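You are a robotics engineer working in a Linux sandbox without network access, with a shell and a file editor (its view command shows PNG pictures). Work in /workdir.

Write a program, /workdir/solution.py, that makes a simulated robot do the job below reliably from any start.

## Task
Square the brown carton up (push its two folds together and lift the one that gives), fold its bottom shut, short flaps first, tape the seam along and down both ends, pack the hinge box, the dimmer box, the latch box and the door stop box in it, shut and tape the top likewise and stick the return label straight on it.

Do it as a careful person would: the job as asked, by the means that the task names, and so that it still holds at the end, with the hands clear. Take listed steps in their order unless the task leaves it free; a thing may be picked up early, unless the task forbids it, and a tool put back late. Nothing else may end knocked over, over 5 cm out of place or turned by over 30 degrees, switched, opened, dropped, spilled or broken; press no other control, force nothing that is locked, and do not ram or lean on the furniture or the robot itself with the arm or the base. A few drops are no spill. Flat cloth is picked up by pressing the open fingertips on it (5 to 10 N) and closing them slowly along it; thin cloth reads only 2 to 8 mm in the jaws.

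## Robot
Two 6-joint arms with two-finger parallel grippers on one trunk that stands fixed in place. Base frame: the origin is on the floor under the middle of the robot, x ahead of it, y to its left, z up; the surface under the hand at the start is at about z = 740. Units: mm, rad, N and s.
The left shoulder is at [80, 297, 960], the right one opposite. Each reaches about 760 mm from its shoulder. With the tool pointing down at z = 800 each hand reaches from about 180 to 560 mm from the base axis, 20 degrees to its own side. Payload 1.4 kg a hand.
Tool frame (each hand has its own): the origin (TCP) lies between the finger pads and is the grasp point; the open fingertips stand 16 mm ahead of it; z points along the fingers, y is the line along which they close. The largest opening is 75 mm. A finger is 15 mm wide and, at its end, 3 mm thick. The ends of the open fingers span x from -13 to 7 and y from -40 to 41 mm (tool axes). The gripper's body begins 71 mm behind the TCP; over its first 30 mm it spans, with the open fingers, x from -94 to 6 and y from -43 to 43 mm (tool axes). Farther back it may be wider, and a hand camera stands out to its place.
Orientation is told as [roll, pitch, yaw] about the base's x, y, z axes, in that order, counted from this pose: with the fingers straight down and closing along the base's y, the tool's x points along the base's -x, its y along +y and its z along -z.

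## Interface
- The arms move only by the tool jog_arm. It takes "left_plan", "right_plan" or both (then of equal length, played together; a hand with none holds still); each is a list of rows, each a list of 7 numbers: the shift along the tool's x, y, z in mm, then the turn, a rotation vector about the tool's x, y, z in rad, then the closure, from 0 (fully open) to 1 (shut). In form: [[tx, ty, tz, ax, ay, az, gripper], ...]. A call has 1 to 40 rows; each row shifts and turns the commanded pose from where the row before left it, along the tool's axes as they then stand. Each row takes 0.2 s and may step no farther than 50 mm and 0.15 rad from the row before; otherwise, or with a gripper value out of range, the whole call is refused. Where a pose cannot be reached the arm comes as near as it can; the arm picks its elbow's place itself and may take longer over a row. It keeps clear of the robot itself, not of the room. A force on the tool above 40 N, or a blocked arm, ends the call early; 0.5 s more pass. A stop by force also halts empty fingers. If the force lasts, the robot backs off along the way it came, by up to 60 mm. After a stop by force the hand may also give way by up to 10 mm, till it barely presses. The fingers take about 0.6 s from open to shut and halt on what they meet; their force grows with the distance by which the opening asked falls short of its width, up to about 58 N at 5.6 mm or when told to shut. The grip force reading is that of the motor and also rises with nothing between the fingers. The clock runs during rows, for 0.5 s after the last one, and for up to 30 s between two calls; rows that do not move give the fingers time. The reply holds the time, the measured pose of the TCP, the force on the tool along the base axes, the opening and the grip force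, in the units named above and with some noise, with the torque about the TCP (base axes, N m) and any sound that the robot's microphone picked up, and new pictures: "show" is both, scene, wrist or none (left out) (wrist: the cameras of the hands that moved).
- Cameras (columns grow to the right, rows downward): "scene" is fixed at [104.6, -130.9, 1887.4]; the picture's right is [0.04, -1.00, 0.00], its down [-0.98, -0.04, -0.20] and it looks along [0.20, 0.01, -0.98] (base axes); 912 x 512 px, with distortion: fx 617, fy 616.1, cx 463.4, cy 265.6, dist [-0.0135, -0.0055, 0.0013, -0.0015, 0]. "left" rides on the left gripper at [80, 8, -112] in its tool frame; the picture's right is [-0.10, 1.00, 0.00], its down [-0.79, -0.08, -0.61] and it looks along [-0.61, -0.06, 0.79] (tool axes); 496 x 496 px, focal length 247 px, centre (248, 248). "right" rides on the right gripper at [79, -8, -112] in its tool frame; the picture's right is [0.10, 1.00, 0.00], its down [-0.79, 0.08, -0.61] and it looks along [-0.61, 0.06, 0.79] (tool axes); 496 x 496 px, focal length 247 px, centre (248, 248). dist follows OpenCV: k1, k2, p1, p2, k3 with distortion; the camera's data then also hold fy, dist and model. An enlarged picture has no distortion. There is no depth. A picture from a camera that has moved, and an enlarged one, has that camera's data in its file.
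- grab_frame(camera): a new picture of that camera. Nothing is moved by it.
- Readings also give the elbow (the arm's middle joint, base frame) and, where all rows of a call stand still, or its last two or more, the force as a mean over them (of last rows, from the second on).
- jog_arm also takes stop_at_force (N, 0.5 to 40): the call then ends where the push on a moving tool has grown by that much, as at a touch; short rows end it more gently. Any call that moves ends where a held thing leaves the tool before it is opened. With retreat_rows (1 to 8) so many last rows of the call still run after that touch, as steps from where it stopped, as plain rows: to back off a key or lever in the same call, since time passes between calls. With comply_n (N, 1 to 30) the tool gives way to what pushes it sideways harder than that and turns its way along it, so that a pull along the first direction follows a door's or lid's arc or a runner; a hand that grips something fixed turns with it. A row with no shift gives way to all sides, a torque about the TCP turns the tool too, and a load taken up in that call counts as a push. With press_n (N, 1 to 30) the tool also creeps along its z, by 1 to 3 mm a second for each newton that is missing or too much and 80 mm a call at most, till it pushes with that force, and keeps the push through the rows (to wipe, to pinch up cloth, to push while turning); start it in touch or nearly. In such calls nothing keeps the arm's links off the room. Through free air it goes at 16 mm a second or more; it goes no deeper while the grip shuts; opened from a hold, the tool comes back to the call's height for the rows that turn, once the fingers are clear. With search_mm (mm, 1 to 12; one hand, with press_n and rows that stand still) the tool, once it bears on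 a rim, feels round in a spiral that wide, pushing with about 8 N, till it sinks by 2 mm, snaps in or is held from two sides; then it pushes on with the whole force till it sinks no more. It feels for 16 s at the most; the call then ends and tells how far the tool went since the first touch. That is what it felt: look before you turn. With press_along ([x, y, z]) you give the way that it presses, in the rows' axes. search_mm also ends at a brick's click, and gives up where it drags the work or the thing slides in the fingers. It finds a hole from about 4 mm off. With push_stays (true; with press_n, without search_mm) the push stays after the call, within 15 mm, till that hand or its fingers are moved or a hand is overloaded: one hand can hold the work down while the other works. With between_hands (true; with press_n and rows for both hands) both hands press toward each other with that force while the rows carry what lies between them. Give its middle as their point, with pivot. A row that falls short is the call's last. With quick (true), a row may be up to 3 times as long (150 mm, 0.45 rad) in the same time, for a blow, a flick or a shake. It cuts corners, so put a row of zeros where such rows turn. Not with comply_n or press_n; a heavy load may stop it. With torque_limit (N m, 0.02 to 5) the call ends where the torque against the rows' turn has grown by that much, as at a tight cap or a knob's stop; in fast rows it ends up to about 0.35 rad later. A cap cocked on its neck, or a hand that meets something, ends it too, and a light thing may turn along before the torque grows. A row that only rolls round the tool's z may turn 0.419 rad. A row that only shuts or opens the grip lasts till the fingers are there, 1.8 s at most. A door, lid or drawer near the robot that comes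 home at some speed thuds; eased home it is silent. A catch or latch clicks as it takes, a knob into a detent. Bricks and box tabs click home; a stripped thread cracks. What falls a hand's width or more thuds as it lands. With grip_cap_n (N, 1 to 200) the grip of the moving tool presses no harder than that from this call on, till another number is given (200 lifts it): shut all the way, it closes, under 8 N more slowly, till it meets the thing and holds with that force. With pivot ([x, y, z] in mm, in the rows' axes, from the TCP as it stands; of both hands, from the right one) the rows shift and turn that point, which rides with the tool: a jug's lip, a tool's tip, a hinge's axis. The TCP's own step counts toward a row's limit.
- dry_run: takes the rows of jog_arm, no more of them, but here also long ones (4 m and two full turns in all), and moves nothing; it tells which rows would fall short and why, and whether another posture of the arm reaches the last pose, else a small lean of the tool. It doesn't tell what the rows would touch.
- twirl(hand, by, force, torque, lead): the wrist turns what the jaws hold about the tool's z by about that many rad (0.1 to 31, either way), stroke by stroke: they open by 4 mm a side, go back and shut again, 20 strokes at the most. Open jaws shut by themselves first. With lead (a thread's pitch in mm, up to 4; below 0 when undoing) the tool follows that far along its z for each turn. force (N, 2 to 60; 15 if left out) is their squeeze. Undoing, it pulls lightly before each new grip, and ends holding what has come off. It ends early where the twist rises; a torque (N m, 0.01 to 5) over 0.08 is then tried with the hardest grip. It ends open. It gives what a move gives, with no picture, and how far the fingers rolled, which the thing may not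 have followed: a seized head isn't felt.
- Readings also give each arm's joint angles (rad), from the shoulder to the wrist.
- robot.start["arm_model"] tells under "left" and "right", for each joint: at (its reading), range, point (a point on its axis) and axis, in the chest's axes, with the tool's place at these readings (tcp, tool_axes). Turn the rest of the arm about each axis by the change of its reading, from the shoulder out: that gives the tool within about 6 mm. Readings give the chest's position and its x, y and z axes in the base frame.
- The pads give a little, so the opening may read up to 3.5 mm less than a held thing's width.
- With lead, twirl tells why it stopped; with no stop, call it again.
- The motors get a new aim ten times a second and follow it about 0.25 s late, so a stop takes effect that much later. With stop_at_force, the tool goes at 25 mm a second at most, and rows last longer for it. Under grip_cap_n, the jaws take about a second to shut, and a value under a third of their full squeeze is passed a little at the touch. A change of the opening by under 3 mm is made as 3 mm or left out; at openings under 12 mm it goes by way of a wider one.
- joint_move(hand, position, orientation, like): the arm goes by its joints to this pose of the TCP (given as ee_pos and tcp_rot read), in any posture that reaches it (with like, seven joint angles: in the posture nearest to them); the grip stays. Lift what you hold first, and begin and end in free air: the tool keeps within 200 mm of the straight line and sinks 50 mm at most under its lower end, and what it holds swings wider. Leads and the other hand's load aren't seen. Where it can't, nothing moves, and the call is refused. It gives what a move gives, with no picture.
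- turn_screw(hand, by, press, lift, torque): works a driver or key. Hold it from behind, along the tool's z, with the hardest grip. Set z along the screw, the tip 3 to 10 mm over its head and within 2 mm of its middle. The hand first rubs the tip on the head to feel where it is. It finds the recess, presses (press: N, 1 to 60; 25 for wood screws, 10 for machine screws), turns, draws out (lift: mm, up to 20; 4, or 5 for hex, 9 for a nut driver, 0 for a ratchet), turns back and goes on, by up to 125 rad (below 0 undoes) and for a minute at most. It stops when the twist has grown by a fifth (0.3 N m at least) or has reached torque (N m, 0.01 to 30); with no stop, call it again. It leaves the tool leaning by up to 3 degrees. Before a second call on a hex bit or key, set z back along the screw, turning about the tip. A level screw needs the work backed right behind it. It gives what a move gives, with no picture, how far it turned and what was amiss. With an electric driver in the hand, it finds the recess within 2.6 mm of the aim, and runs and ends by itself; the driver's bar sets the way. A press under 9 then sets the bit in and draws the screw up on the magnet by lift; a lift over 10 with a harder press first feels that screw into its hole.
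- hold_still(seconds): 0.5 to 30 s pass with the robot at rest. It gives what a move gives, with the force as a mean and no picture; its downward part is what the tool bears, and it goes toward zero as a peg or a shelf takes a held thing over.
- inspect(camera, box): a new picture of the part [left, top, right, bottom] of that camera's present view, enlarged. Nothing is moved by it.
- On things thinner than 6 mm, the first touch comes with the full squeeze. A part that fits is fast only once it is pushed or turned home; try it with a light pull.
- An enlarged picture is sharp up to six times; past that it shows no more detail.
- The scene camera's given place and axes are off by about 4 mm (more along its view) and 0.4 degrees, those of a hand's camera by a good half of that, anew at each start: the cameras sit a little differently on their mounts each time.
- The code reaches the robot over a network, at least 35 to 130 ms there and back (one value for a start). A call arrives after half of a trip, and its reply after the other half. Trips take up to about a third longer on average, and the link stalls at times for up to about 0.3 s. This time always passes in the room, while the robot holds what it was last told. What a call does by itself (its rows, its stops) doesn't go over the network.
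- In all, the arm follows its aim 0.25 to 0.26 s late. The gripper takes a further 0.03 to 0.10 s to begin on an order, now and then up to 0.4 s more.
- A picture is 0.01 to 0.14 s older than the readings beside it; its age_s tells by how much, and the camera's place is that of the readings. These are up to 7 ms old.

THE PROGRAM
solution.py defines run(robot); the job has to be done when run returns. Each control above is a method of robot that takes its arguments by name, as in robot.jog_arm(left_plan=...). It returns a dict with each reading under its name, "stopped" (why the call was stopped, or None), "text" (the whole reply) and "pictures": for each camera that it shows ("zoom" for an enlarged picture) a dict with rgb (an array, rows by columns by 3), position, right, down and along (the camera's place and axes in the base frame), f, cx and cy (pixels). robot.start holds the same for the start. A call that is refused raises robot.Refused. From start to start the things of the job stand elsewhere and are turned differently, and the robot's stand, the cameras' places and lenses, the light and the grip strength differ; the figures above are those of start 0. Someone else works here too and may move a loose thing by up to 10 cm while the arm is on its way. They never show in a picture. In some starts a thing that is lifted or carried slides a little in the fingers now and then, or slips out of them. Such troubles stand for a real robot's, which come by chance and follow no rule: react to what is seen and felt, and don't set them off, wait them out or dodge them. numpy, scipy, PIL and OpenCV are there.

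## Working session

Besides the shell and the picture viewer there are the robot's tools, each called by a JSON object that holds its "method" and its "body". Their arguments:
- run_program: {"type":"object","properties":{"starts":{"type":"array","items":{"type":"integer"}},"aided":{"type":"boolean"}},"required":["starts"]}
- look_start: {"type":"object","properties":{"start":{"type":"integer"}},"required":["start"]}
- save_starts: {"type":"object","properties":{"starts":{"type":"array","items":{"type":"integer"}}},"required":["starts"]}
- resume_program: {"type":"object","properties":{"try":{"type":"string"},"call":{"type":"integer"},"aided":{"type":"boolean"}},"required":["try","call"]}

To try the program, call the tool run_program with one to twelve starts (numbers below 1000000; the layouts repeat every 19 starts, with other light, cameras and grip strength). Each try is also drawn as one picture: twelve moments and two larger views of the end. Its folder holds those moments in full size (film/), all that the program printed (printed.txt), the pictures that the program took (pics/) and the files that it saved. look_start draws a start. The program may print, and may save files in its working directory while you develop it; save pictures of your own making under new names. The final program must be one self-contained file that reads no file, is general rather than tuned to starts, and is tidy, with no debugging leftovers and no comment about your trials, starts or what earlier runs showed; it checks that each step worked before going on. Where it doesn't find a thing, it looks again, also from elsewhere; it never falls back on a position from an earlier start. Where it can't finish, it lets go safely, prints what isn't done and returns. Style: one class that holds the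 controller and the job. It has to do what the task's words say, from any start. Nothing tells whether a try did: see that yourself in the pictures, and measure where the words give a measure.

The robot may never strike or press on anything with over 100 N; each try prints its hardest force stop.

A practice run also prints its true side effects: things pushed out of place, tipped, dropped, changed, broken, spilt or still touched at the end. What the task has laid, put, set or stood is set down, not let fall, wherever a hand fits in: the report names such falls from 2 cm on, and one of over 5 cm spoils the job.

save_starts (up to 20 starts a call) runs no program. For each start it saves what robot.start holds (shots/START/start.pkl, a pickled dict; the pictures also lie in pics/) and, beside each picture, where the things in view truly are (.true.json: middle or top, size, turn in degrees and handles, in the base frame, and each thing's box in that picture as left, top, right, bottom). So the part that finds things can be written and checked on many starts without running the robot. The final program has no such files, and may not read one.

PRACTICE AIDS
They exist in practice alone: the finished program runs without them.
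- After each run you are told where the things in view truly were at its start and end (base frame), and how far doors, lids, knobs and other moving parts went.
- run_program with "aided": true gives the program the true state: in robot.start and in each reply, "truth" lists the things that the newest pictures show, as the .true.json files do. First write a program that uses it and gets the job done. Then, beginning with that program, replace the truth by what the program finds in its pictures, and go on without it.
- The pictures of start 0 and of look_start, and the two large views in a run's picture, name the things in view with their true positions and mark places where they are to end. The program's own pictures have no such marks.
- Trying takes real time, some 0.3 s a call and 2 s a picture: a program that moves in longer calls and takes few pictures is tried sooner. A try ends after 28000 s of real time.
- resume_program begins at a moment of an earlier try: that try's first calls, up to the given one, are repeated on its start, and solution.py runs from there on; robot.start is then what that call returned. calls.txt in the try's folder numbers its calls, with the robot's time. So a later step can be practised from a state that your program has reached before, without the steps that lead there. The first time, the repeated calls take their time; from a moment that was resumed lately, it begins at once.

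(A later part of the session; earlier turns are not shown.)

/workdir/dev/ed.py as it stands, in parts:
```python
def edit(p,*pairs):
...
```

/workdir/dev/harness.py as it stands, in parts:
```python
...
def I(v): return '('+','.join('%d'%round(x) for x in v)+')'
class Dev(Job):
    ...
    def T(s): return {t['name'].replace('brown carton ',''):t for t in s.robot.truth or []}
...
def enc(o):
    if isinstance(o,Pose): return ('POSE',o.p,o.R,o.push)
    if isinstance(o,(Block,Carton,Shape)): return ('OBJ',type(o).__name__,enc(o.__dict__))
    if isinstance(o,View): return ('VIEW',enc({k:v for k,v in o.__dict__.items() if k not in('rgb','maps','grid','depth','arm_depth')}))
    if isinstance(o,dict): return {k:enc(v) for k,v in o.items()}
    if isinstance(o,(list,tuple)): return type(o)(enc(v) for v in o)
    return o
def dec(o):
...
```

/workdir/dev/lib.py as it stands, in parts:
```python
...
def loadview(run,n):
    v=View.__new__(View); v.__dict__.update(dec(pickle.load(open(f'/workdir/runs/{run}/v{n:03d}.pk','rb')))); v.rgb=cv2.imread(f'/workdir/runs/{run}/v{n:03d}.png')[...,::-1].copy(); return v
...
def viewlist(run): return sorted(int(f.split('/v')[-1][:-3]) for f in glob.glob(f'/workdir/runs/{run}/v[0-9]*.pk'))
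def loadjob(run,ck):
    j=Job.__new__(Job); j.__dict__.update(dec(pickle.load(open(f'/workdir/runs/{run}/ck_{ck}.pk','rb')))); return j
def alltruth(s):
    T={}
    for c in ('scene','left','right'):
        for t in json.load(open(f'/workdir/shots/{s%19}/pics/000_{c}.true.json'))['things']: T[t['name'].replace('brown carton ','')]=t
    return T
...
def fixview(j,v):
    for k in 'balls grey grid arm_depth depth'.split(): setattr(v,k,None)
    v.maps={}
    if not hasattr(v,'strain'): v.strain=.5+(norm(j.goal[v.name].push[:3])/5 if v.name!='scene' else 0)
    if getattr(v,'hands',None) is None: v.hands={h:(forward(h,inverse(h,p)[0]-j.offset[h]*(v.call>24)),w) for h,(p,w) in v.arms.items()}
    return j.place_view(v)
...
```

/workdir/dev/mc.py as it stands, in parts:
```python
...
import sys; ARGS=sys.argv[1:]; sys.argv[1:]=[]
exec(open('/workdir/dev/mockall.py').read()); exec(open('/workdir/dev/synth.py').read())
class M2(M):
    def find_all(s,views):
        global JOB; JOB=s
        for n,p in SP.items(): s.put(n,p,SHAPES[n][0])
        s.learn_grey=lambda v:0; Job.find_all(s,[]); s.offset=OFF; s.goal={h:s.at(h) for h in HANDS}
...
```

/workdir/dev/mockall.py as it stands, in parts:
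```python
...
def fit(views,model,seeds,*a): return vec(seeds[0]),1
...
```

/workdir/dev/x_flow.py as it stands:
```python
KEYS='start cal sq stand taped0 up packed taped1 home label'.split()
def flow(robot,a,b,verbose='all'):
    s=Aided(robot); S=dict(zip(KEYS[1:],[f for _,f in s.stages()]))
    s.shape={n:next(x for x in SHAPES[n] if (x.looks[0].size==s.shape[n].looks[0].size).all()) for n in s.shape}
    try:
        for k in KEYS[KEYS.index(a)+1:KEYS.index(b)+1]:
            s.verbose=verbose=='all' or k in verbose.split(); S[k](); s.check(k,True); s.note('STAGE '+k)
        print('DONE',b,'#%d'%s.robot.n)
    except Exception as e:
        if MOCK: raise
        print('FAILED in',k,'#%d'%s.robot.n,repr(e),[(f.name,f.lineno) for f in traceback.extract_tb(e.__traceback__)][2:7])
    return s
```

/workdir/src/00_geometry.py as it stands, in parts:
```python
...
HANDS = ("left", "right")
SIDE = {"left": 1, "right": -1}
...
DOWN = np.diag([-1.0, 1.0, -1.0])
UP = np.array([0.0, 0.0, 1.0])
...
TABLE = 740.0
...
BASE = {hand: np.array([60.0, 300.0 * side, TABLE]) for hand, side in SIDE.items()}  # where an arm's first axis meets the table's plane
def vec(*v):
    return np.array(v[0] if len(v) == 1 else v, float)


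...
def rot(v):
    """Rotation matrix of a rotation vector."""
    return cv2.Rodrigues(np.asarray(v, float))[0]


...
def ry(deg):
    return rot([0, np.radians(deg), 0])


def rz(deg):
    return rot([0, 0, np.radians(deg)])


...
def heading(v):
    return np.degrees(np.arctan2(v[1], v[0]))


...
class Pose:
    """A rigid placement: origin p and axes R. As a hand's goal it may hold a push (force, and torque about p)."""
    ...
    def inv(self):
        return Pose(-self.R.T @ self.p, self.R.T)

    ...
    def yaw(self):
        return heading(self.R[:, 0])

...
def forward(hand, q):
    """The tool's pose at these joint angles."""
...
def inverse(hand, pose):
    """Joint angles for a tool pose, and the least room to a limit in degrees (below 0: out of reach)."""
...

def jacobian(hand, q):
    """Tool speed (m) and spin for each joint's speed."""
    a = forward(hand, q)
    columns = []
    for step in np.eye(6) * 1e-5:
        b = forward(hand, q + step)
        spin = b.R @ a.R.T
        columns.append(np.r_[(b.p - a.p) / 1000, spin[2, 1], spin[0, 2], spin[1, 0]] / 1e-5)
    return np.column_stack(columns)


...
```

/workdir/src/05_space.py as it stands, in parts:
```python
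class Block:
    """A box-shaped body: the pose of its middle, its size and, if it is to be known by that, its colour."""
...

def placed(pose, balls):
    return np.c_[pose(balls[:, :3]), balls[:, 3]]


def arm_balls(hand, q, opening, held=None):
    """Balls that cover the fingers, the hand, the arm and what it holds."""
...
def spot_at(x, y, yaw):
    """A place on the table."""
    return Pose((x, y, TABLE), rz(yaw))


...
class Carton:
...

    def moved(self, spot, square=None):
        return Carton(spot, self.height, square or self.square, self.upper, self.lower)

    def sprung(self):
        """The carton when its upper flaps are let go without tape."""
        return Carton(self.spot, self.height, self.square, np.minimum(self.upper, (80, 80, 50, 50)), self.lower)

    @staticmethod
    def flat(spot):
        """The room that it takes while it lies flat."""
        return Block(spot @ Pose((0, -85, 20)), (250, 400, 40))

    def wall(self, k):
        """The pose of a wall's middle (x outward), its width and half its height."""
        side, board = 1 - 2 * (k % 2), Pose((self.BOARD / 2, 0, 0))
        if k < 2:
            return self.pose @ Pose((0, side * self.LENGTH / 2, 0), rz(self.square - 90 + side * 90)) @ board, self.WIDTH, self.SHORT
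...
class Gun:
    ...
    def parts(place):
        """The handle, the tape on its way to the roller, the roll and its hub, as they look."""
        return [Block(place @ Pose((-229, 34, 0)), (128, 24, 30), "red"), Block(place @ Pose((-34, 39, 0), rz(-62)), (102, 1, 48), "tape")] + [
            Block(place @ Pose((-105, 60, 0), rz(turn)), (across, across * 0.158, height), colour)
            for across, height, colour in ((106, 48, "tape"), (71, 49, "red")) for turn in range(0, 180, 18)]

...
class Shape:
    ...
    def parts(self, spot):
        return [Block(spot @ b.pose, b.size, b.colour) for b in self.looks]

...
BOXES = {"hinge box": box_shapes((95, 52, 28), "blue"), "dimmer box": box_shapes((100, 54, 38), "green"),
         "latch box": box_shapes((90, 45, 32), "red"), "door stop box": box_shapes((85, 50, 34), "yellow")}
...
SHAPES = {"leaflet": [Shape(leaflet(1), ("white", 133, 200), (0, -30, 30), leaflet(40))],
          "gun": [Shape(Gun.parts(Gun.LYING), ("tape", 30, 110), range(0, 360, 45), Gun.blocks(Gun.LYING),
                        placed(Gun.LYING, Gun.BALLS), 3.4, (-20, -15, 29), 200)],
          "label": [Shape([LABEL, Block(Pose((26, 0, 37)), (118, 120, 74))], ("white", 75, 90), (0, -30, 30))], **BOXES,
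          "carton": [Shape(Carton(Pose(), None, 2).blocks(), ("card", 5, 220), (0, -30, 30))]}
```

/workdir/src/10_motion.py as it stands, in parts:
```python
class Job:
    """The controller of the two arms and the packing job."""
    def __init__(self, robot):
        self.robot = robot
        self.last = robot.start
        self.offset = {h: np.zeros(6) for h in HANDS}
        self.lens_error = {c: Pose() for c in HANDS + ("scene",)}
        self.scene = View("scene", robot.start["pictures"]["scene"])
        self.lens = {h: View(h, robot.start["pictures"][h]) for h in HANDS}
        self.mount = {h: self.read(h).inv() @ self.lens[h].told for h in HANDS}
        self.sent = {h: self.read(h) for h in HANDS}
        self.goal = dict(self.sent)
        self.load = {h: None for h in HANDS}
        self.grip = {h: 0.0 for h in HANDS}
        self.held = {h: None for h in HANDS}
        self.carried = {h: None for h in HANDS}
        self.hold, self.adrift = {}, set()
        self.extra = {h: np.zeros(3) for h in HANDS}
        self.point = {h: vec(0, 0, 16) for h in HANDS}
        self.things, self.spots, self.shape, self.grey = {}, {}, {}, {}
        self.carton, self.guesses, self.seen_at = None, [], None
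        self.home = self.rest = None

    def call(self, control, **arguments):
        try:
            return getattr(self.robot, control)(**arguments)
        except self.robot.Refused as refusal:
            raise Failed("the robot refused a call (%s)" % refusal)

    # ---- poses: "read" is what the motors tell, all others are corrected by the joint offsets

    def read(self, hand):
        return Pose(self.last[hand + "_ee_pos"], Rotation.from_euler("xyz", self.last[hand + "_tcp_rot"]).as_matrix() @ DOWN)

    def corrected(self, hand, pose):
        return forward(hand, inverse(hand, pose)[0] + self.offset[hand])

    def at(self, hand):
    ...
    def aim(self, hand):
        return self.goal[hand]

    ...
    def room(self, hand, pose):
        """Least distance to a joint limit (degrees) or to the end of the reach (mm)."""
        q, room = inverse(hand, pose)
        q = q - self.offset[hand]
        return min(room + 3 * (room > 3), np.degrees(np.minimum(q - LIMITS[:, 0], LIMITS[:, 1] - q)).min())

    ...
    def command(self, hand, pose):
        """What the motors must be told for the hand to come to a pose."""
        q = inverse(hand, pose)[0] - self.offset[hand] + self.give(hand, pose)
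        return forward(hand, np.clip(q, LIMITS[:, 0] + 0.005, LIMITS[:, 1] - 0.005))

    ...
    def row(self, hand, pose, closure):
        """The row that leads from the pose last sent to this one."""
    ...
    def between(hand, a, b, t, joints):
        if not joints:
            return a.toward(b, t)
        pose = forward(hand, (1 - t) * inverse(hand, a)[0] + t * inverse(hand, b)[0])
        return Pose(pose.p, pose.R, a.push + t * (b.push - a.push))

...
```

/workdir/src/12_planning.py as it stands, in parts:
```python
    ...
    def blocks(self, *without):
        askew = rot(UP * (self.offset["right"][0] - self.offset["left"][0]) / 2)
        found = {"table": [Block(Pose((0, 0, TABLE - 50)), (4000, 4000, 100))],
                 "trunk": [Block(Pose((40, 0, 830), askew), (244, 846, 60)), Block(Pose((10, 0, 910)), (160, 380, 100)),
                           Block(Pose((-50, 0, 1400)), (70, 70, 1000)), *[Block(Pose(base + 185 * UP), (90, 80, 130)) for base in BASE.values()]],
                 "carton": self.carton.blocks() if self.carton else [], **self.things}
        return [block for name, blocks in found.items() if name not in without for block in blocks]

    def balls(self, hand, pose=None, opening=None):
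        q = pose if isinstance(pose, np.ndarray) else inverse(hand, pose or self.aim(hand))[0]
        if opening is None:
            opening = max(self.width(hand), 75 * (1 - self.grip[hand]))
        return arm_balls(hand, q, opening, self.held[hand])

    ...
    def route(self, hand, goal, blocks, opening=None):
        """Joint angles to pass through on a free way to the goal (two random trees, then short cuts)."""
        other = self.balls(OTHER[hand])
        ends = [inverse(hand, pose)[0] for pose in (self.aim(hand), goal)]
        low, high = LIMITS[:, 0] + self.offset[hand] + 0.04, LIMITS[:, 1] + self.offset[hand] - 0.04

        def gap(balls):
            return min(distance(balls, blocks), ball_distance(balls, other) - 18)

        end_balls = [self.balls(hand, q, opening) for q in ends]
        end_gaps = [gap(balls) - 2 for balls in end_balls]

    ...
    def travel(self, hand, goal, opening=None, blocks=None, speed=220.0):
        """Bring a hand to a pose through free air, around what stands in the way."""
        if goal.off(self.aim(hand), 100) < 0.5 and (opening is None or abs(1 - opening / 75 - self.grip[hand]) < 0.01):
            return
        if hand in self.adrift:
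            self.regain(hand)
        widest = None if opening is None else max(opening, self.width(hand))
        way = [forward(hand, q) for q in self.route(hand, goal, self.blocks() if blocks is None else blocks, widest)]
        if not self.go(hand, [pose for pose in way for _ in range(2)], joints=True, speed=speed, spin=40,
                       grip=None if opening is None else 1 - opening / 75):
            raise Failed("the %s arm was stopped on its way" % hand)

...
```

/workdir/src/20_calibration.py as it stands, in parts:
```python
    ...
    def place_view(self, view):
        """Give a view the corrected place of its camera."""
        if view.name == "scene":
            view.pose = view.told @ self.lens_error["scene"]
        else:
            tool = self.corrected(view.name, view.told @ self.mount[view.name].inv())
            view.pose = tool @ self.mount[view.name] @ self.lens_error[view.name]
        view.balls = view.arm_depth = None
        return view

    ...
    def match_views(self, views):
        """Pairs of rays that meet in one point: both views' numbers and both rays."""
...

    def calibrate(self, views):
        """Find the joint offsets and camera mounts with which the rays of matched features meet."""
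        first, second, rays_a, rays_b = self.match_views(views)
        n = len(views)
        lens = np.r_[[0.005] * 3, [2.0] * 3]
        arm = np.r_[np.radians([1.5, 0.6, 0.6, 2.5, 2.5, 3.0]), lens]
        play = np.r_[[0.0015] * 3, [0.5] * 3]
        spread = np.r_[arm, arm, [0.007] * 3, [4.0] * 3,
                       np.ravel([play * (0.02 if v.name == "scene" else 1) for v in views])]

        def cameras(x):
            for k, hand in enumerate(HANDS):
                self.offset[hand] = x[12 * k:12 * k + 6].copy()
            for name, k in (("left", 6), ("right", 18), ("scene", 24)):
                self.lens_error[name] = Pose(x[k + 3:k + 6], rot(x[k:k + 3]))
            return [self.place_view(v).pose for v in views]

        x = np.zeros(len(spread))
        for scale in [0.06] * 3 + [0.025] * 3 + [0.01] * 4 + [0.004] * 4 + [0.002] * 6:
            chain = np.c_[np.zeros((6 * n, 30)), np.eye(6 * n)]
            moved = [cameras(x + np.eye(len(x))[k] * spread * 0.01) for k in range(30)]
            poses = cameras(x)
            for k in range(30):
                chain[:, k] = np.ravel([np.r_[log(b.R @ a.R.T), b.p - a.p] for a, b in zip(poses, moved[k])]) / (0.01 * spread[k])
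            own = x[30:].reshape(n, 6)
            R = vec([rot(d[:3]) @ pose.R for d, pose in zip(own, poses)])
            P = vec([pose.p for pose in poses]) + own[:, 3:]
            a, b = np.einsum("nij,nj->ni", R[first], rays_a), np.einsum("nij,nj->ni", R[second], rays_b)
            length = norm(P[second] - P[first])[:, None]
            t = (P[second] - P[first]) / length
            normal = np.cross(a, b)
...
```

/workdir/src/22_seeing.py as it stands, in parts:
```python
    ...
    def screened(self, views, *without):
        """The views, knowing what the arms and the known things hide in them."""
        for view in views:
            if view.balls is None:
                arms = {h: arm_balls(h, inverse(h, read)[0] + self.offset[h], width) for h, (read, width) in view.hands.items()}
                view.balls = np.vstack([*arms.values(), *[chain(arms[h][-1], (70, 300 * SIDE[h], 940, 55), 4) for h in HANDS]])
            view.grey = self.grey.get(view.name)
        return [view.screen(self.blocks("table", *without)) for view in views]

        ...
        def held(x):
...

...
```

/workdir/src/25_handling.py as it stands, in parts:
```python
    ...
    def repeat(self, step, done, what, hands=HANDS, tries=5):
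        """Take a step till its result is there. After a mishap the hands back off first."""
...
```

```bash
cd /workdir && cp -r src dev/src_099 && cat > /tmp/e.py <<'E'
exec(open('/workdir/dev/ed.py').read())
edit('00',('''def jacobian(hand, q):''','''def registration(hand, offset, error):
    """How an arm with these joint offsets is displaced as a whole. Its readings are right on average over its working area,
    but for the sag of its links and some error."""
    read = vec(list(product((250, 500), (200 * SIDE[hand], 400 * SIDE[hand]), (780, 900))))
    true = vec([forward(hand, inverse(hand, Pose(p, DOWN))[0] + offset).p for p in read])
    turn = Rotation.align_vectors(read - read.mean(0), true - true.mean(0))[0].as_matrix()
    return Pose(read.mean(0) - 0.7 * UP, ry(-0.6) @ turn) @ error @ Pose(-true.mean(0))


def jacobian(hand, q):'''))
edit('10',('''        self.lens_error = {c''','''        self.base, self.trunk = {h: Pose() for h in HANDS}, Pose()
        self.lens_error = {c'''),
('all others are corrected by the joint offsets','all others are corrected by the calibration'),
('''    def corrected(self, hand, pose):
        return forward(hand, inverse''','''    def angles(self, hand, pose):
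        return inverse(hand, self.base[hand].inv() @ pose)[0]

    def tool_at(self, hand, q):
        return self.base[hand] @ forward(hand, q)

    def corrected(self, hand, pose):
        return self.tool_at(hand, inverse'''),
('q, room = inverse(hand, pose)','q, room = inverse(hand, self.base[hand].inv() @ pose)'),
('q = inverse(hand, pose)[0] - self.offset','q = self.angles(hand, pose) - self.offset'),
('''    @staticmethod
    def between(hand,''','''    def between(self, hand,'''),
('forward(hand, (1 - t) * inverse(hand, a)[0] + t * inverse(hand, b)[0])','self.tool_at(hand, (1 - t) * self.angles(hand, a) + t * self.angles(hand, b))'))
edit('12',(('        askew = rot(','                 "carton": self.carton'),'''        found = {"table": [Block(Pose((0, 0, TABLE - 50)), (4000, 4000, 100))],
                 "trunk": [Block(self.trunk @ Pose(middle), size) for middle, size in TRUNK],
'''),
('inverse(hand, pose or self.aim(hand))[0]','self.angles(hand, pose or self.aim(hand))'),
('return arm_balls(hand, q, opening, self.held[hand])','return placed(self.base[hand], arm_balls(hand, q, opening, self.held[hand]))'),
('[inverse(hand, pose)[0] for pose in','[self.angles(hand, pose) for pose in'),
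('[forward(hand, q) for q in self.route','[self.tool_at(hand, q) for q in self.route'))
edit('05',('''

def placed(pose''','''TRUNK = [((45, 0, 830), (250, 850, 60)), ((10, 0, 910), (160, 380, 100)), ((-50, 0, 1400), (70, 70, 1000)),
         ((60, 300, 925), (90, 80, 130)), ((60, -300, 925), (90, 80, 130))]


def placed(pose'''))
edit('22',('arms = {h: arm_balls(h, inverse(h, read)[0] + self.offset[h], width) for h, (read, width) in view.hands.items()}',
'''arms = {h: placed(self.base[h], arm_balls(h, inverse(h, read)[0] + self.offset[h], width))
                        for h, (read, width) in view.hands.items()}'''))
edit('20',('view.pose = view.told @ self.lens_error["scene"]','view.pose = self.trunk @ view.told @ self.lens_error["scene"]'),
(('    def calibrate(self, views):','        x = np.zeros(len(spread))'),'''    def set_errors(self, x):
        """Take the errors of the arms and cameras from rows of six numbers. The program's frame is level and square to the shoulders."""
        errors = [Pose(row[3:], rot(row[:3])) for row in x]
        self.offset, self.lens_error = dict(zip(HANDS, x.copy())), dict(zip((*HANDS, "scene"), errors[4:]))
        bases = {hand: registration(hand, self.offset[hand], error) for hand, error in zip(HANDS, errors[2:])}
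        left, right = [bases[hand](BASE[hand] + 220 * UP) * (1, 1, 0) for hand in HANDS]
        self.trunk = Pose((60, 0, 0), rz(90 - heading(left - right))) @ Pose(-(left + right) / 2)
        self.base = {hand: self.trunk @ bases[hand] for hand in HANDS}

    def calibrate(self, views):
        """Find the errors of the arms and the camera mounts with which the rays of matched features meet."""
        first, second, rays_a, rays_b = self.match_views(views)
        joints, base, lens, scene, play = np.radians([0.1, 0.6, 0.6, 3, 2.5, 3]), (0.0025, 1), (0.005, 2), (0.007, 6), vec(0.0015, 0.5)
        spread = np.r_[joints, joints, np.repeat([base, base, lens, lens, scene, *[play / (50 if v.name == "scene" else 1) for v in views]], 3)]
        n, shared = len(views), 42

        def cameras(x):
            self.set_errors(x[:shared].reshape(-1, 6))
            return [self.place_view(v).pose for v in views]

'''),
('np.zeros((6 * n, 30))','np.zeros((6 * n, shared))'),('''0.01) for k in range(30)]''','''0.01) for k in range(shared)]'''),('for k in range(30):','for k in range(shared):'),('x[30:]','x[shared:]'))
E
python3 /tmp/e.py; sed -n 20,32p src/05_space.py; cat dev/harness.py | cut -c1-260; cat dev/mockall.py | cut -c1-240; cat dev/f.sh dev/m2.sh dev/mc.sh
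```

```text
    return np.linspace(a, b, count)


FINGER = np.vstack([chain((4, 1.5, 13, 3), (3, 3, -6, 4), 4), chain((-5, 1.5, 13, 3), (-17, 3, -6, 4), 4),
                    chain((1, 5, -16, 6), (-3, 11, -50, 11), 4), chain((-28, 5, -16, 6), (-84, 11, -52, 11), 6),
                    chain((-18, 8, -32, 9), (-44, 11, -50, 11), 2)])
PALM = np.vstack([chain((-80, y, -76, 19), (0, y, -76, 19), 4) for y in (-28, 0, 28)]
                 + [chain((-44, 0, -108, 31), (-44, 0, -166, 34), 3), chain((0, 0, -122, 9), (66, 0, -122, 9), 5),
                    [(89, 0, -122, 23)]])
TRUNK = [((45, 0, 830), (250, 850, 60)), ((10, 0, 910), (160, 380, 100)), ((-50, 0, 1400), (70, 70, 1000)),
         ((60, 300, 925), (90, 80, 130)), ((60, -300, 925), (90, 80, 130))]



import contextlib,json,pickle,base64,zlib,time,traceback
from PIL import Image
np.set_printoptions(precision=1,suppress=True,linewidth=200)
MOCK=False
class Counter:
    def __init__(s,robot,n): s.__dict__.update(r=robot,n=n,start=robot.start,Refused=robot.Refused,truth=robot.start.get('truth'),log=open('log.txt','w'))
    def __getattr__(s,k):
        f=getattr(s.r,k)
        def g(**kw):
            r=f(**kw); s.n+=1
            if r.get('truth'): s.truth=r['truth']
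            s.log.write('#%d %s %s | %s\n'%(s.n,k,{a:(len(b) if a.endswith('plan') else b) for a,b in kw.items()},r['text'].replace('\n',' ')[:1500])); s.log.flush()
            if r.get('stopped'): print('  [%d] STOP'%s.n,r['stopped'][:90])
            if 'out of reach' in r['text']: print('  [%d] SHORT'%s.n,r['text'].split('out of reach')[1][:140])
            return r
        return g
def P(*a): print(*[np.round(v,1) if isinstance(v,(float,np.floating)) else v for v in a])
def I(v): return '('+','.join('%d'%round(x) for x in v)+')'
class Dev(Job):
    def __init__(s,robot):
        s.views=0
        if STATE:
            d=pickle.loads(zlib.decompress(base64.b64decode(STATE)))
            s.__dict__.update(dec(d)); s.robot=Counter(robot,s.ncall); s.last=dict(s.last,**{k:v for k,v in robot.start.items() if k.startswith(('left_','right_','time'))})
            if 'goal' not in s.__dict__: s.goal={h:s.corrected(h,s.sent[h]) for h in HANDS}; s.load={h:None for h in HANDS}
            if 'things' not in s.__dict__: s.things={}; s.carton=None; s.held={h:None for h in HANDS}
            if 'scene' not in s.__dict__: s.scene=s.scene0; s.lens={h:View(h,dict(rgb=np.zeros((496,496,3)),right=(1,0,0),down=(0,1,0),along=(0,0,1),position=(0,0,0),f=247,cx=248,cy=248)) for h in HANDS}
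            if 'extra' not in s.__dict__: s.extra={h:np.zeros(3) for h in HANDS}; s.point={h:vec(0,0,16) for h in HANDS}
        else: Job.__init__(s,Counter(robot,0))
    def check(s,name,quiet=False):
        s.ncall=s.robot.n; d={k:v for k,v in s.__dict__.items() if k not in('robot','seen')}
        d['last']={k:v for k,v in s.last.items() if k not in('pictures','truth')}
        pickle.dump(enc(d),open('ck_%s.pk'%name,'wb'))
        if not quiet: print('CK',name,'call',s.robot.n,'t=%.0f'%s.last['time'])
    def look(s,camera,box=None):
        v=Job.look(s,camera,box); v.call=s.robot.n; v.arms={h:(s.at(h),s.width(h)) for h in HANDS}
        pickle.dump(enc({k:x for k,x in v.__dict__.items() if k!='rgb'}),open('v%03d.pk'%s.robot.n,'wb')); cv2.imwrite('v%03d.png'%s.robot.n,v.rgb[...,::-1])
        pickle.dump(s.robot.truth,open('t%03d.pk'%s.robot.n,'wb')); v.truth=s.robot.truth
        return v
    def snap(s,name,cam='scene',at=None,r=260):
        box=None
        if at is not None:
            v=s.scene if cam=='scene' else s.look(cam); u=v.project(vec(at)); k=r*v.f[0]/norm(vec(at)-v.pose.p); h=vec(k*v.size[0]/v.size[1],k); h=h/max(1,(2*h/v.size).max())
            u=np.clip(u,h,v.size-h); box=[*(u-h),*(u+h)]
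        v=s.look(cam,box); Image.fromarray(v.rgb).save(name+'.png'); return v
    def note(s,*a):
        s.noted=a
        with open('notes.txt','a') as f, contextlib.redirect_stdout(f):
            s.rep('#%d '%s.robot.n+' '.join(str(np.round(v,1) if not isinstance(v,str) else v) for v in a),end='')
            if (getattr(s,'verbose',0) or a[0].startswith(('TROUBLE','STAGE','pin','turned','away'))) and a[0] not in('search','carton','held','tint') and s.carton: s.snap('n%03d'%s.robot.n,at=s.carton.pose.p); s.ang()
            else: print()
    def choose(s,hand,make,options,blocks,*a,**k):
        t=time.time(); options=list(options); least=k.pop('least',0); o=Job.choose(s,hand,make,options,blocks,*a,least=-999,**k); kk={x:y for x,y in k.items() if x!='what'}; r=s.rate(hand,make(*o),blocks,*a,**kk)
        if r<k.get('enough',15)-3 or MOCK: print('#' if r>=least else '!!',hand,k.get('what'),[round(float(v)) if np.isscalar(v) and not isinstance(v,str) else '.' for v in o],'%.0f (%.1fs)'%(r,time.time()-t))
        if r<least and not MOCK: raise Failed('no room for %s'%k.get('what'))
        return o
    def need(s,*a):
        if not a[0]: s.note('TROUBLE '+a[1]); print('  [%d] %s'%(s.robot.n,a[1]) if not MOCK else '!! '+a[1] if 'room' in a[1] or 'free' in a[1] else '#')
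        if not MOCK: Job.need(*a)
    def T(s): return {t['name'].replace('brown carton ',''):t for t in s.robot.truth or []}
    def ang(s,tag=''):
        T=s.T(); c=T.get('brown carton',{})
        print('  ',tag,' '.join('%s=%d'%(''.join(w[0] for w in k.replace('back','B').split()),t['now']) for k,t in sorted(T.items()) if 'now' in t and abs(t['now'])>2 and k not in('back wall',) and not(k=='right wall' and 'left wall' in T)),I(c.get('centre',[]
    def rep(s,tag='',hs=HANDS,end='\n'):
        o='%s'%tag
        for h in hs:
            a,c=s.at(h),s.aim(h); o+=' |%s e%s P%s w%.0f'%(h[0],I(a(s.point[h])-c(s.point[h])),I(c.push[:3]),s.width(h))
        print(o,end=end)
    def play(s,plans,**o):
        for h,pl in plans.items():
            m=min(s.room(h,p) for p,g in pl)
            if m<0: print('  !! room',h,round(m,1),'call',s.robot.n+1)
        r=Job.play(s,plans,**o)
        with open('k.txt','a') as f:
            for h in plans: f.write(json.dumps([s.robot.n,h,list(inverse(h,s.sent[h])[0]),list(inverse(h,s.read(h))[0]),s.last[h+'_force'],s.last[h+'_ft_torque']])+'\n')
        return r
def enc(o):
    if isinstance(o,Pose): return ('POSE',o.p,o.R,o.push)
    if isinstance(o,(Block,Carton,Shape)): return ('OBJ',type(o).__name__,enc(o.__dict__))
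    if isinstance(o,View): return ('VIEW',enc({k:v for k,v in o.__dict__.items() if k not in('rgb','maps','grid','depth','arm_depth')}))
    if isinstance(o,dict): return {k:enc(v) for k,v in o.items()}
    if isinstance(o,(list,tuple)): return type(o)(enc(v) for v in o)
    return o
def dec(o):
    if isinstance(o,tuple) and o and isinstance(o[0],str) and o[0]=='OBJ':
        v=object.__new__(globals()[o[1]]); v.__dict__.update(dec(o[2])); return v
    if isinstance(o,tuple) and o and isinstance(o[0],str) and o[0]=='POSE': return Pose(*o[1:])
    if isinstance(o,tuple) and o and isinstance(o[0],str) and o[0]=='VIEW':
        v=View.__new__(View); v.__dict__.update(dec(o[1])); return v
    if isinstance(o,dict): return {k:dec(v) for k,v in o.items()}
    if isinstance(o,(list,tuple)): return type(o)(dec(v) for v in o)
    return o
"""kinematic dry run from the truth or a found-checkpoint: mockall.py layouts..."""
import io
exec(open('/workdir/dev/lib.py').read()); exec(open('/workdir/dev/x_aided.py').read()); exec(open('/workdir/dev/x_flow.py').read())
import os
LOG={}
MOCK=True; STATE=''
class Mock:
    Refused=ValueError
    def __init__(s,st): s.st=st; s.state=dict(st,stopped=None,text='heard: rip',truth=None); s.start=dict(s.state); s.pose={h:Pose(st[h+'_ee_pos'],Rotation.from_euler('xyz',st[h+'_tcp_rot']).as_matrix()@DOWN) for h in HANDS}
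    def jog_arm(s,**k):
        for h in HANDS:
            for r in k.get(h+'_plan',[]): s.pose[h]=s.pose[h]@Pose(r[:3],rot(r[3:6])); s.state[h+'_grip_width']=max(3,75*(1-r[6]))
            s.state[h+'_ee_pos']=list(s.pose[h].p); s.state[h+'_tcp_rot']=list(Rotation.from_matrix(s.pose[h].R@DOWN).as_euler('xyz'))
        s.state['time']+=.5+.2*max(len(k.get(h+'_plan',[])) for h in HANDS); return dict(s.state)
class M(Aided):
    def views_of(s,*a): return []
    def snap(s,*a,**k): pass
    def survey(s): s.move(**{h:Pose((250,k*500,990),rz(-20*k)@ry(-10)@DOWN) for h,k in SIDE.items()},joints=True)
    def check(s,*a): pass
    def survey_aside(s,*a): pass
    def find_all(s,views):
        for n,p in SP.items(): s.put(n,p,SHAPES[n][0])
        s.learn_grey=lambda v:0; Job.find_all(s,[]); s.table=CK['table']; s.offset=CK['offset']; s.goal={h:s.at(h) for h in HANDS}
Aided=M
def fit(views,model,seeds,*a): return vec(seeds[0]),1
for L in sys.argv[1:]:
    fs=[f for f in sorted(glob.glob('/workdir/runs/*/ck_found.pk')) if int(f.split('start')[-1].split('/')[0])%19==int(L)]
    if not fs and L=='8': fs=['/workdir/runs/062_start8/ck_cal.pk']
    if not fs: continue
    CK=dec(pickle.load(open(fs[-1],'rb'))); SP=CK['spots']; d='/tmp/mock/%s'%L; os.makedirs(d,exist_ok=True); os.chdir(d); open('notes.txt','w')
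    INJECT[:]=eval('['+os.environ.get('INJ','')+']')
    m=Mock(pickle.load(open('/workdir/shots/%s/start.pkl'%L,'rb'))); o=io.StringIO(); t=time.time()
    try:
        with contextlib.redirect_stdout(o): flow(m,'start','label','')
    except Exception: o.write('!! '+''.join(traceback.format_exc().splitlines(True)[-5:]).replace('\n',' |')+'\n')
    open('out.txt','w').write(o.getvalue())
    print('==',L,'%.0f s, cpu %.0f'%(m.state['time'],time.time()-t),[l.split('|')[0].split(' ',1)[1].strip() for l in open('notes.txt') if l.split()[1] in('spots','shift','rest','label')])
    print(''.join(dict.fromkeys(l for l in o.getvalue().splitlines(True) if '!!' in l or 'While' in l)),end='',flush=True)
#!/bin/bash
# f.sh run from to [verbose steps] [-n];  INJ="'near 56B','yawT'" injects faults
echo "INJECT[:]=[$INJ]
def run(robot): flow(robot,'$2','$3','${4:-all}')" > /tmp/flow.py
if [ $2 = start ]; then python3 /workdir/dev/b.py /tmp/flow.py; else
python3 /workdir/dev/b.py /tmp/flow.py /workdir/runs/$1*/ck_$2.pk $5 | grep -v '^# '; fi
#!/bin/bash
# mock on two cores
cd /workdir; L=(${@:-0 1 2 3 4 5 6 7 8 9 10 11 12 13 14 15 16 17})
printf '%s\n' ${L[@]} | OMP_NUM_THREADS=1 OPENBLAS_NUM_THREADS=1 xargs -P2 -I{} sh -c 'python3 dev/mockall.py {} > /tmp/mock_{}.txt 2>&1'
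for l in ${L[@]}; do cat /tmp/mock_$l.txt; done | sed -E "s/ +/ /g; s/ 740\. ?//g; s/\.[0-9]?//g; s/ box//g; s/'//g; s/shift //g" | cut -c1-330
#!/bin/bash
cd /workdir; mkdir -p /tmp/mc
printf '%s\n' $@ | OMP_NUM_THREADS=1 OPENBLAS_NUM_THREADS=1 xargs -P2 -I{} sh -c 'timeout 400 python3 dev/mc.py {} > /tmp/mc/{}.txt 2>&1 || echo "== {} FAIL timeout" >> /tmp/mc/{}.txt'
for l in $@; do cat /tmp/mc/$l.txt; done > /tmp/mc/all.txt
grep -vE '^== [0-9]+ ok [0-9]+s cpu[0-9]+ $' /tmp/mc/all.txt | sed 's/ box//g; s/While //g; s/ the / /g; s/ did not succeed//g' | cut -c1-${W:-230}; echo "ok: $(grep -c '^== [0-9]* ok' /tmp/mc/all.txt) of $#"
```

```bash
cd /workdir && grep -n "offset\|ck_found" dev/mc.py dev/x_*.py | cut -c1-250; cat > dev/refind.py <<'E'
"""recalibrate and find anew, offline, on the survey pictures of runs: refind.py layouts... -> dev/found/L.pk"""
exec(open('/workdir/dev/lib.py').read())
import os; os.makedirs('/workdir/dev/found',exist_ok=True)
for L in map(int,sys.argv[1:]):
    run=[f for f in sorted(glob.glob('/workdir/runs/*/ck_found.pk')) if int(f.split('start')[-1].split('/')[0])%19==L][-1].split('/')[-2]
    class R: start=pickle.load(open('/workdir/shots/%d/start.pkl'%L,'rb'))
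    old=loadjob(run,'found'); j=Job(R); notes=[]; j.note=lambda *a:notes.append(a); j.mount=old.mount; j.scene.told=old.scene.told
    V=[loadview(run,n) for n in viewlist(run) if n<=old.ncall]; t=time.time()
    j.calibrate(V[:15]); t=time.time()-t; V=[fixview(j,v) for v in V]
    j.survey_aside=lambda views,turn:j.calibrate(V[:23]); j.look_round=lambda *a:[]
    j.find_all(V); T=alltruth(L); z=[]
    for n in ['gun','label','carton',*BOXES]:
        S=SHAPES[n][0]; s0=j.spots[n]
        z.append(fit(j.screened(V,n),lambda x:S.parts(spot_at(*x[:3])+x[3]*UP),[(*s0.p[:2],s0.yaw(),0)],(40,40,30,20),16)[0][3])
    print('%2d'%L,'%.0fs'%t,I(notes[0][1:3]),'z',vec(z),'xy',np.mean([j.trunk.inv()(j.spots[n].p)[:2]-T[n]['centre'][:2] for n in BOXES if n in T],0),'trunk',I(j.trunk.p),'%.1f'%j.trunk.yaw(),'vs old',I(j.spots['carton'].p-old.spots['carton'].p),flush=True)
    d={k:v for k,v in j.__dict__.items() if k in('spots','table','offset','base','trunk','things')}; pickle.dump(enc(d),open('/workdir/dev/found/%d.pk'%L,'wb'))
E
python3 - <<'E'
import re
s=open('/workdir/dev/lib.py').read()
s=s.replace("j=Job.__new__(Job); j.__dict__.update(dec(pickle.load(open(f'/workdir/runs","j=Job.__new__(Job); j.base={h:Pose() for h in HANDS}; j.trunk=Pose(); j.__dict__.update(dec(pickle.load(open(f'/workdir/runs")
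open('/workdir/dev/lib.py','w').write(s)
s=open('/workdir/dev/mockall.py').read()
s=s.replace("s.offset=CK['offset'];","s.offset=CK['offset']; s.base=CK['base']; s.trunk=CK['trunk'];").replace("open(fs[-1],'rb')","open('/workdir/dev/found/%s.pk'%L,'rb')")
open('/workdir/dev/mockall.py','w').write(s)
E
export OMP_NUM_THREADS=1; python3 dev/refind.py $(seq 0 2 18) >/tmp/o0 & python3 dev/refind.py $(seq 1 2 18) >/tmp/o1; wait; cat /tmp/o0 /tmp/o1 | sort -n
```

```text
dev/mc.py:8:        s.learn_grey=lambda v:0; Job.find_all(s,[]); s.offset=OFF; s.goal={h:s.at(h) for h in HANDS}
 0 22s (11132,72) z [-0.3  1.2 -0.2 -2.8 -2.1 -0.2 -2.7] xy [-0.8  0.2] trunk (-8,-1,0) 0.0 vs old (3,0,0)
 1 23s (6234,61) z [ 0.2  0.8  1.6 -1.1 -1.9  0.  -2.7] xy [-0.2 -1.4] trunk (5,2,0) -2.2 vs old (3,-1,0)
 2 23s (8221,67) z [-0.9  0.1 -0.2 -2.1 -4.8 -3.  -4.8] xy [-2.4 -2. ] trunk (-3,0,0) -0.1 vs old (3,0,0)
 3 22s (5730,63) z [ 2.1  3.9  3.3 -0.6  0.4  0.6 -2.2] xy [-0.4 -2.2] trunk (-7,1,0) 0.7 vs old (4,1,0)
 4 21s (6125,63) z [ 0.1  1.3  1.3 -1.3 -1.  -0.1 -1.5] xy [-0.1 -0.9] trunk (3,1,0) -0.4 vs old (4,-2,0)
 5 22s (7935,66) z [ 1.2  2.4  2.4 -0.5 -0.8 -0.5 -0.8] xy [1.  0.2] trunk (0,-1,0) 0.6 vs old (2,1,0)
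 6 22s (6723,65) z [ 0.2  0.6  2.2 -0.3  1.3  0.5 -0.5] xy [ 0.4 -0.2] trunk (-3,0,0) -1.7 vs old (4,-2,0)
 7 20s (6804,68) z [ 0.7  0.4  2.8  0.7 -0.8  1.   0.4] xy [0.5 0.3] trunk (-7,-1,0) 1.0 vs old (2,1,0)
 8 23s (9995,71) z [ 0.6  1.5  2.1 -1.2 -2.  -0.5 -1.4] xy [-0.5 -0.5] trunk (3,4,0) -0.0 vs old (5,0,0)
 9 22s (6555,63) z [-0.8 -1.1  1.4 -0.7 -1.4 -1.1  0.6] xy [-1.1 -0.7] trunk (-16,-4,0) -0.4 vs old (2,-3,0)
10 23s (7589,68) z [ 0.2  1.7  2.  -1.6  0.4 -1.2 -2.4] xy [ 0.8 -1.2] trunk (4,1,0) 0.9 vs old (4,1,0)
11 23s (9754,68) z [ 0.4  1.   1.8 -2.5 -2.  -1.2 -3.9] xy [-0.3 -1.5] trunk (0,-2,0) 1.4 vs old (1,1,0)
12 21s (6330,65) z [ 0.8  2.3  2.  -2.  -2.  -1.7 -2.2] xy [-0.1 -0.7] trunk (2,1,0) -1.2 vs old (5,-2,0)
13 21s (6818,65) z [0.9 1.7 3.5 0.5 1.6 1.9 0.2] xy [0.2 1. ] trunk (0,0,0) -0.9 vs old (4,0,0)
14 23s (8818,68) z [-0.3  0.3  2.   0.  -1.6 -0.1 -1.3] xy [1.2 0.3] trunk (5,1,0) -2.9 vs old (4,-2,0)
15 23s (7044,66) z [ 0.7  2.3  2.  -0.4 -1.   0.4 -0.1] xy [-0.2 -0.5] trunk (-5,-1,0) -0.9 vs old (4,-2,0)
16 22s (9267,70) z [-0.5  0.6  2.1 -1.6 -1.5 -0.6 -2.5] xy [-0.8  0.7] trunk (-9,1,0) -0.9 vs old (4,-2,0)
17 21s (7044,65) z [ 1.6  3.1  3.4  0.5 -0.4  1.5  1.6] xy [ 1.3 -1.2] trunk (3,-2,0) 1.4 vs old (2,1,0)
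18 19s (4602,55) z [ 1.4  1.6  2.3  0.3  0.2 -0.1 -0.4] xy [ 0.4 -1.2] trunk (4,1,0) -2.5 vs old (8,1,0)
```

```bash
cd /workdir && cut -c1-260 dev/mc.py
```

```text
"""kinematic dry run on made-up layouts: mc.py seeds..."""
import sys; ARGS=sys.argv[1:]; sys.argv[1:]=[]
exec(open('/workdir/dev/mockall.py').read()); exec(open('/workdir/dev/synth.py').read())
class M2(M):
    def find_all(s,views):
        global JOB; JOB=s
        for n,p in SP.items(): s.put(n,p,SHAPES[n][0])
        s.learn_grey=lambda v:0; Job.find_all(s,[]); s.offset=OFF; s.goal={h:s.at(h) for h in HANDS}
    def bare(s,views,grid):
        return np.float64([[cv2.pointPolygonTest(TRUE,(float(p[0]),float(p[1])),False) for p in row] for row in grid])
    def plan_spots(s):
        try: M.plan_spots(s)
        finally: save(sketch(s,TRUE),'first.png'); s.check('first')
    def row(s,h,pose,c):
        r=M.row(s,h,pose,c); s.nrow=getattr(s,'nrow',0)+1
        if s.nrow%3==0:
            for n in ('wall','leaflet'):
                d=distance(s.balls(h),s.things.get(n,[]))
                if d<(10 if n=='wall' else -5): print('!! near',n,round(d),h,[f.name for f in traceback.extract_stack() if f.name not in('row','play','move','go','firm','settle','<lambda>','jaws')][-1])
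        return r
    def give(s,*a): return np.zeros(6)
    def check(s,name,*a): pickle.dump(enc({k:v for k,v in s.__dict__.items() if k not in('robot','learn_grey','last')}|{'last':{k:v for k,v in s.last.items() if k!='pictures'}}),open('ck_%s.pk'%name,'wb'))
    def slide(s,*a,**k): print('!! slide' if a[0]=='carton' else '',a[0]); Job.slide(s,*a,**k)
Aided=M2
def brief(t):
    L=[l.strip() for l in t.splitlines() if '!!' in l or 'While' in l]; R=[l for l in L if l.startswith('!! room')]; N=sorted([l for l in L if l.startswith('!! near')],key=lambda l:-float(l.split()[3])); L=[l for l in L if l not in N]+list({l.split()[-1]:l for
    return list(dict.fromkeys(l for l in L if l not in R))+sorted(R,key=lambda l:float(l.split()[3]))[:1]
for L in ARGS:
    SP,TRUE,OFF=synth(int(L)); d='/tmp/mc/%s'%L; os.makedirs(d,exist_ok=True); os.chdir(d); open('notes.txt','w')
    m=Mock(pickle.load(open('/workdir/shots/%d/start.pkl'%(int(L)%18),'rb'))); o=io.StringIO(); t=time.time(); ok='ok'
    try:
        with contextlib.redirect_stdout(o): flow(m,'start',os.environ.get('UPTO','label'),'')
    except Failed as e: ok='FAIL '+str(e)
    except Exception: ok='FAIL '+''.join(traceback.format_exc().splitlines(True)[-5:]).replace('\n',' |')
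    open('out.txt','w').write(o.getvalue()); save(sketch(JOB,TRUE),'last.png'); JOB.check('last')
    print('==',L,ok,'%.0fs cpu%.0f'%(m.state['time'],time.time()-t),' | '.join(brief(o.getvalue())),flush=True)
```

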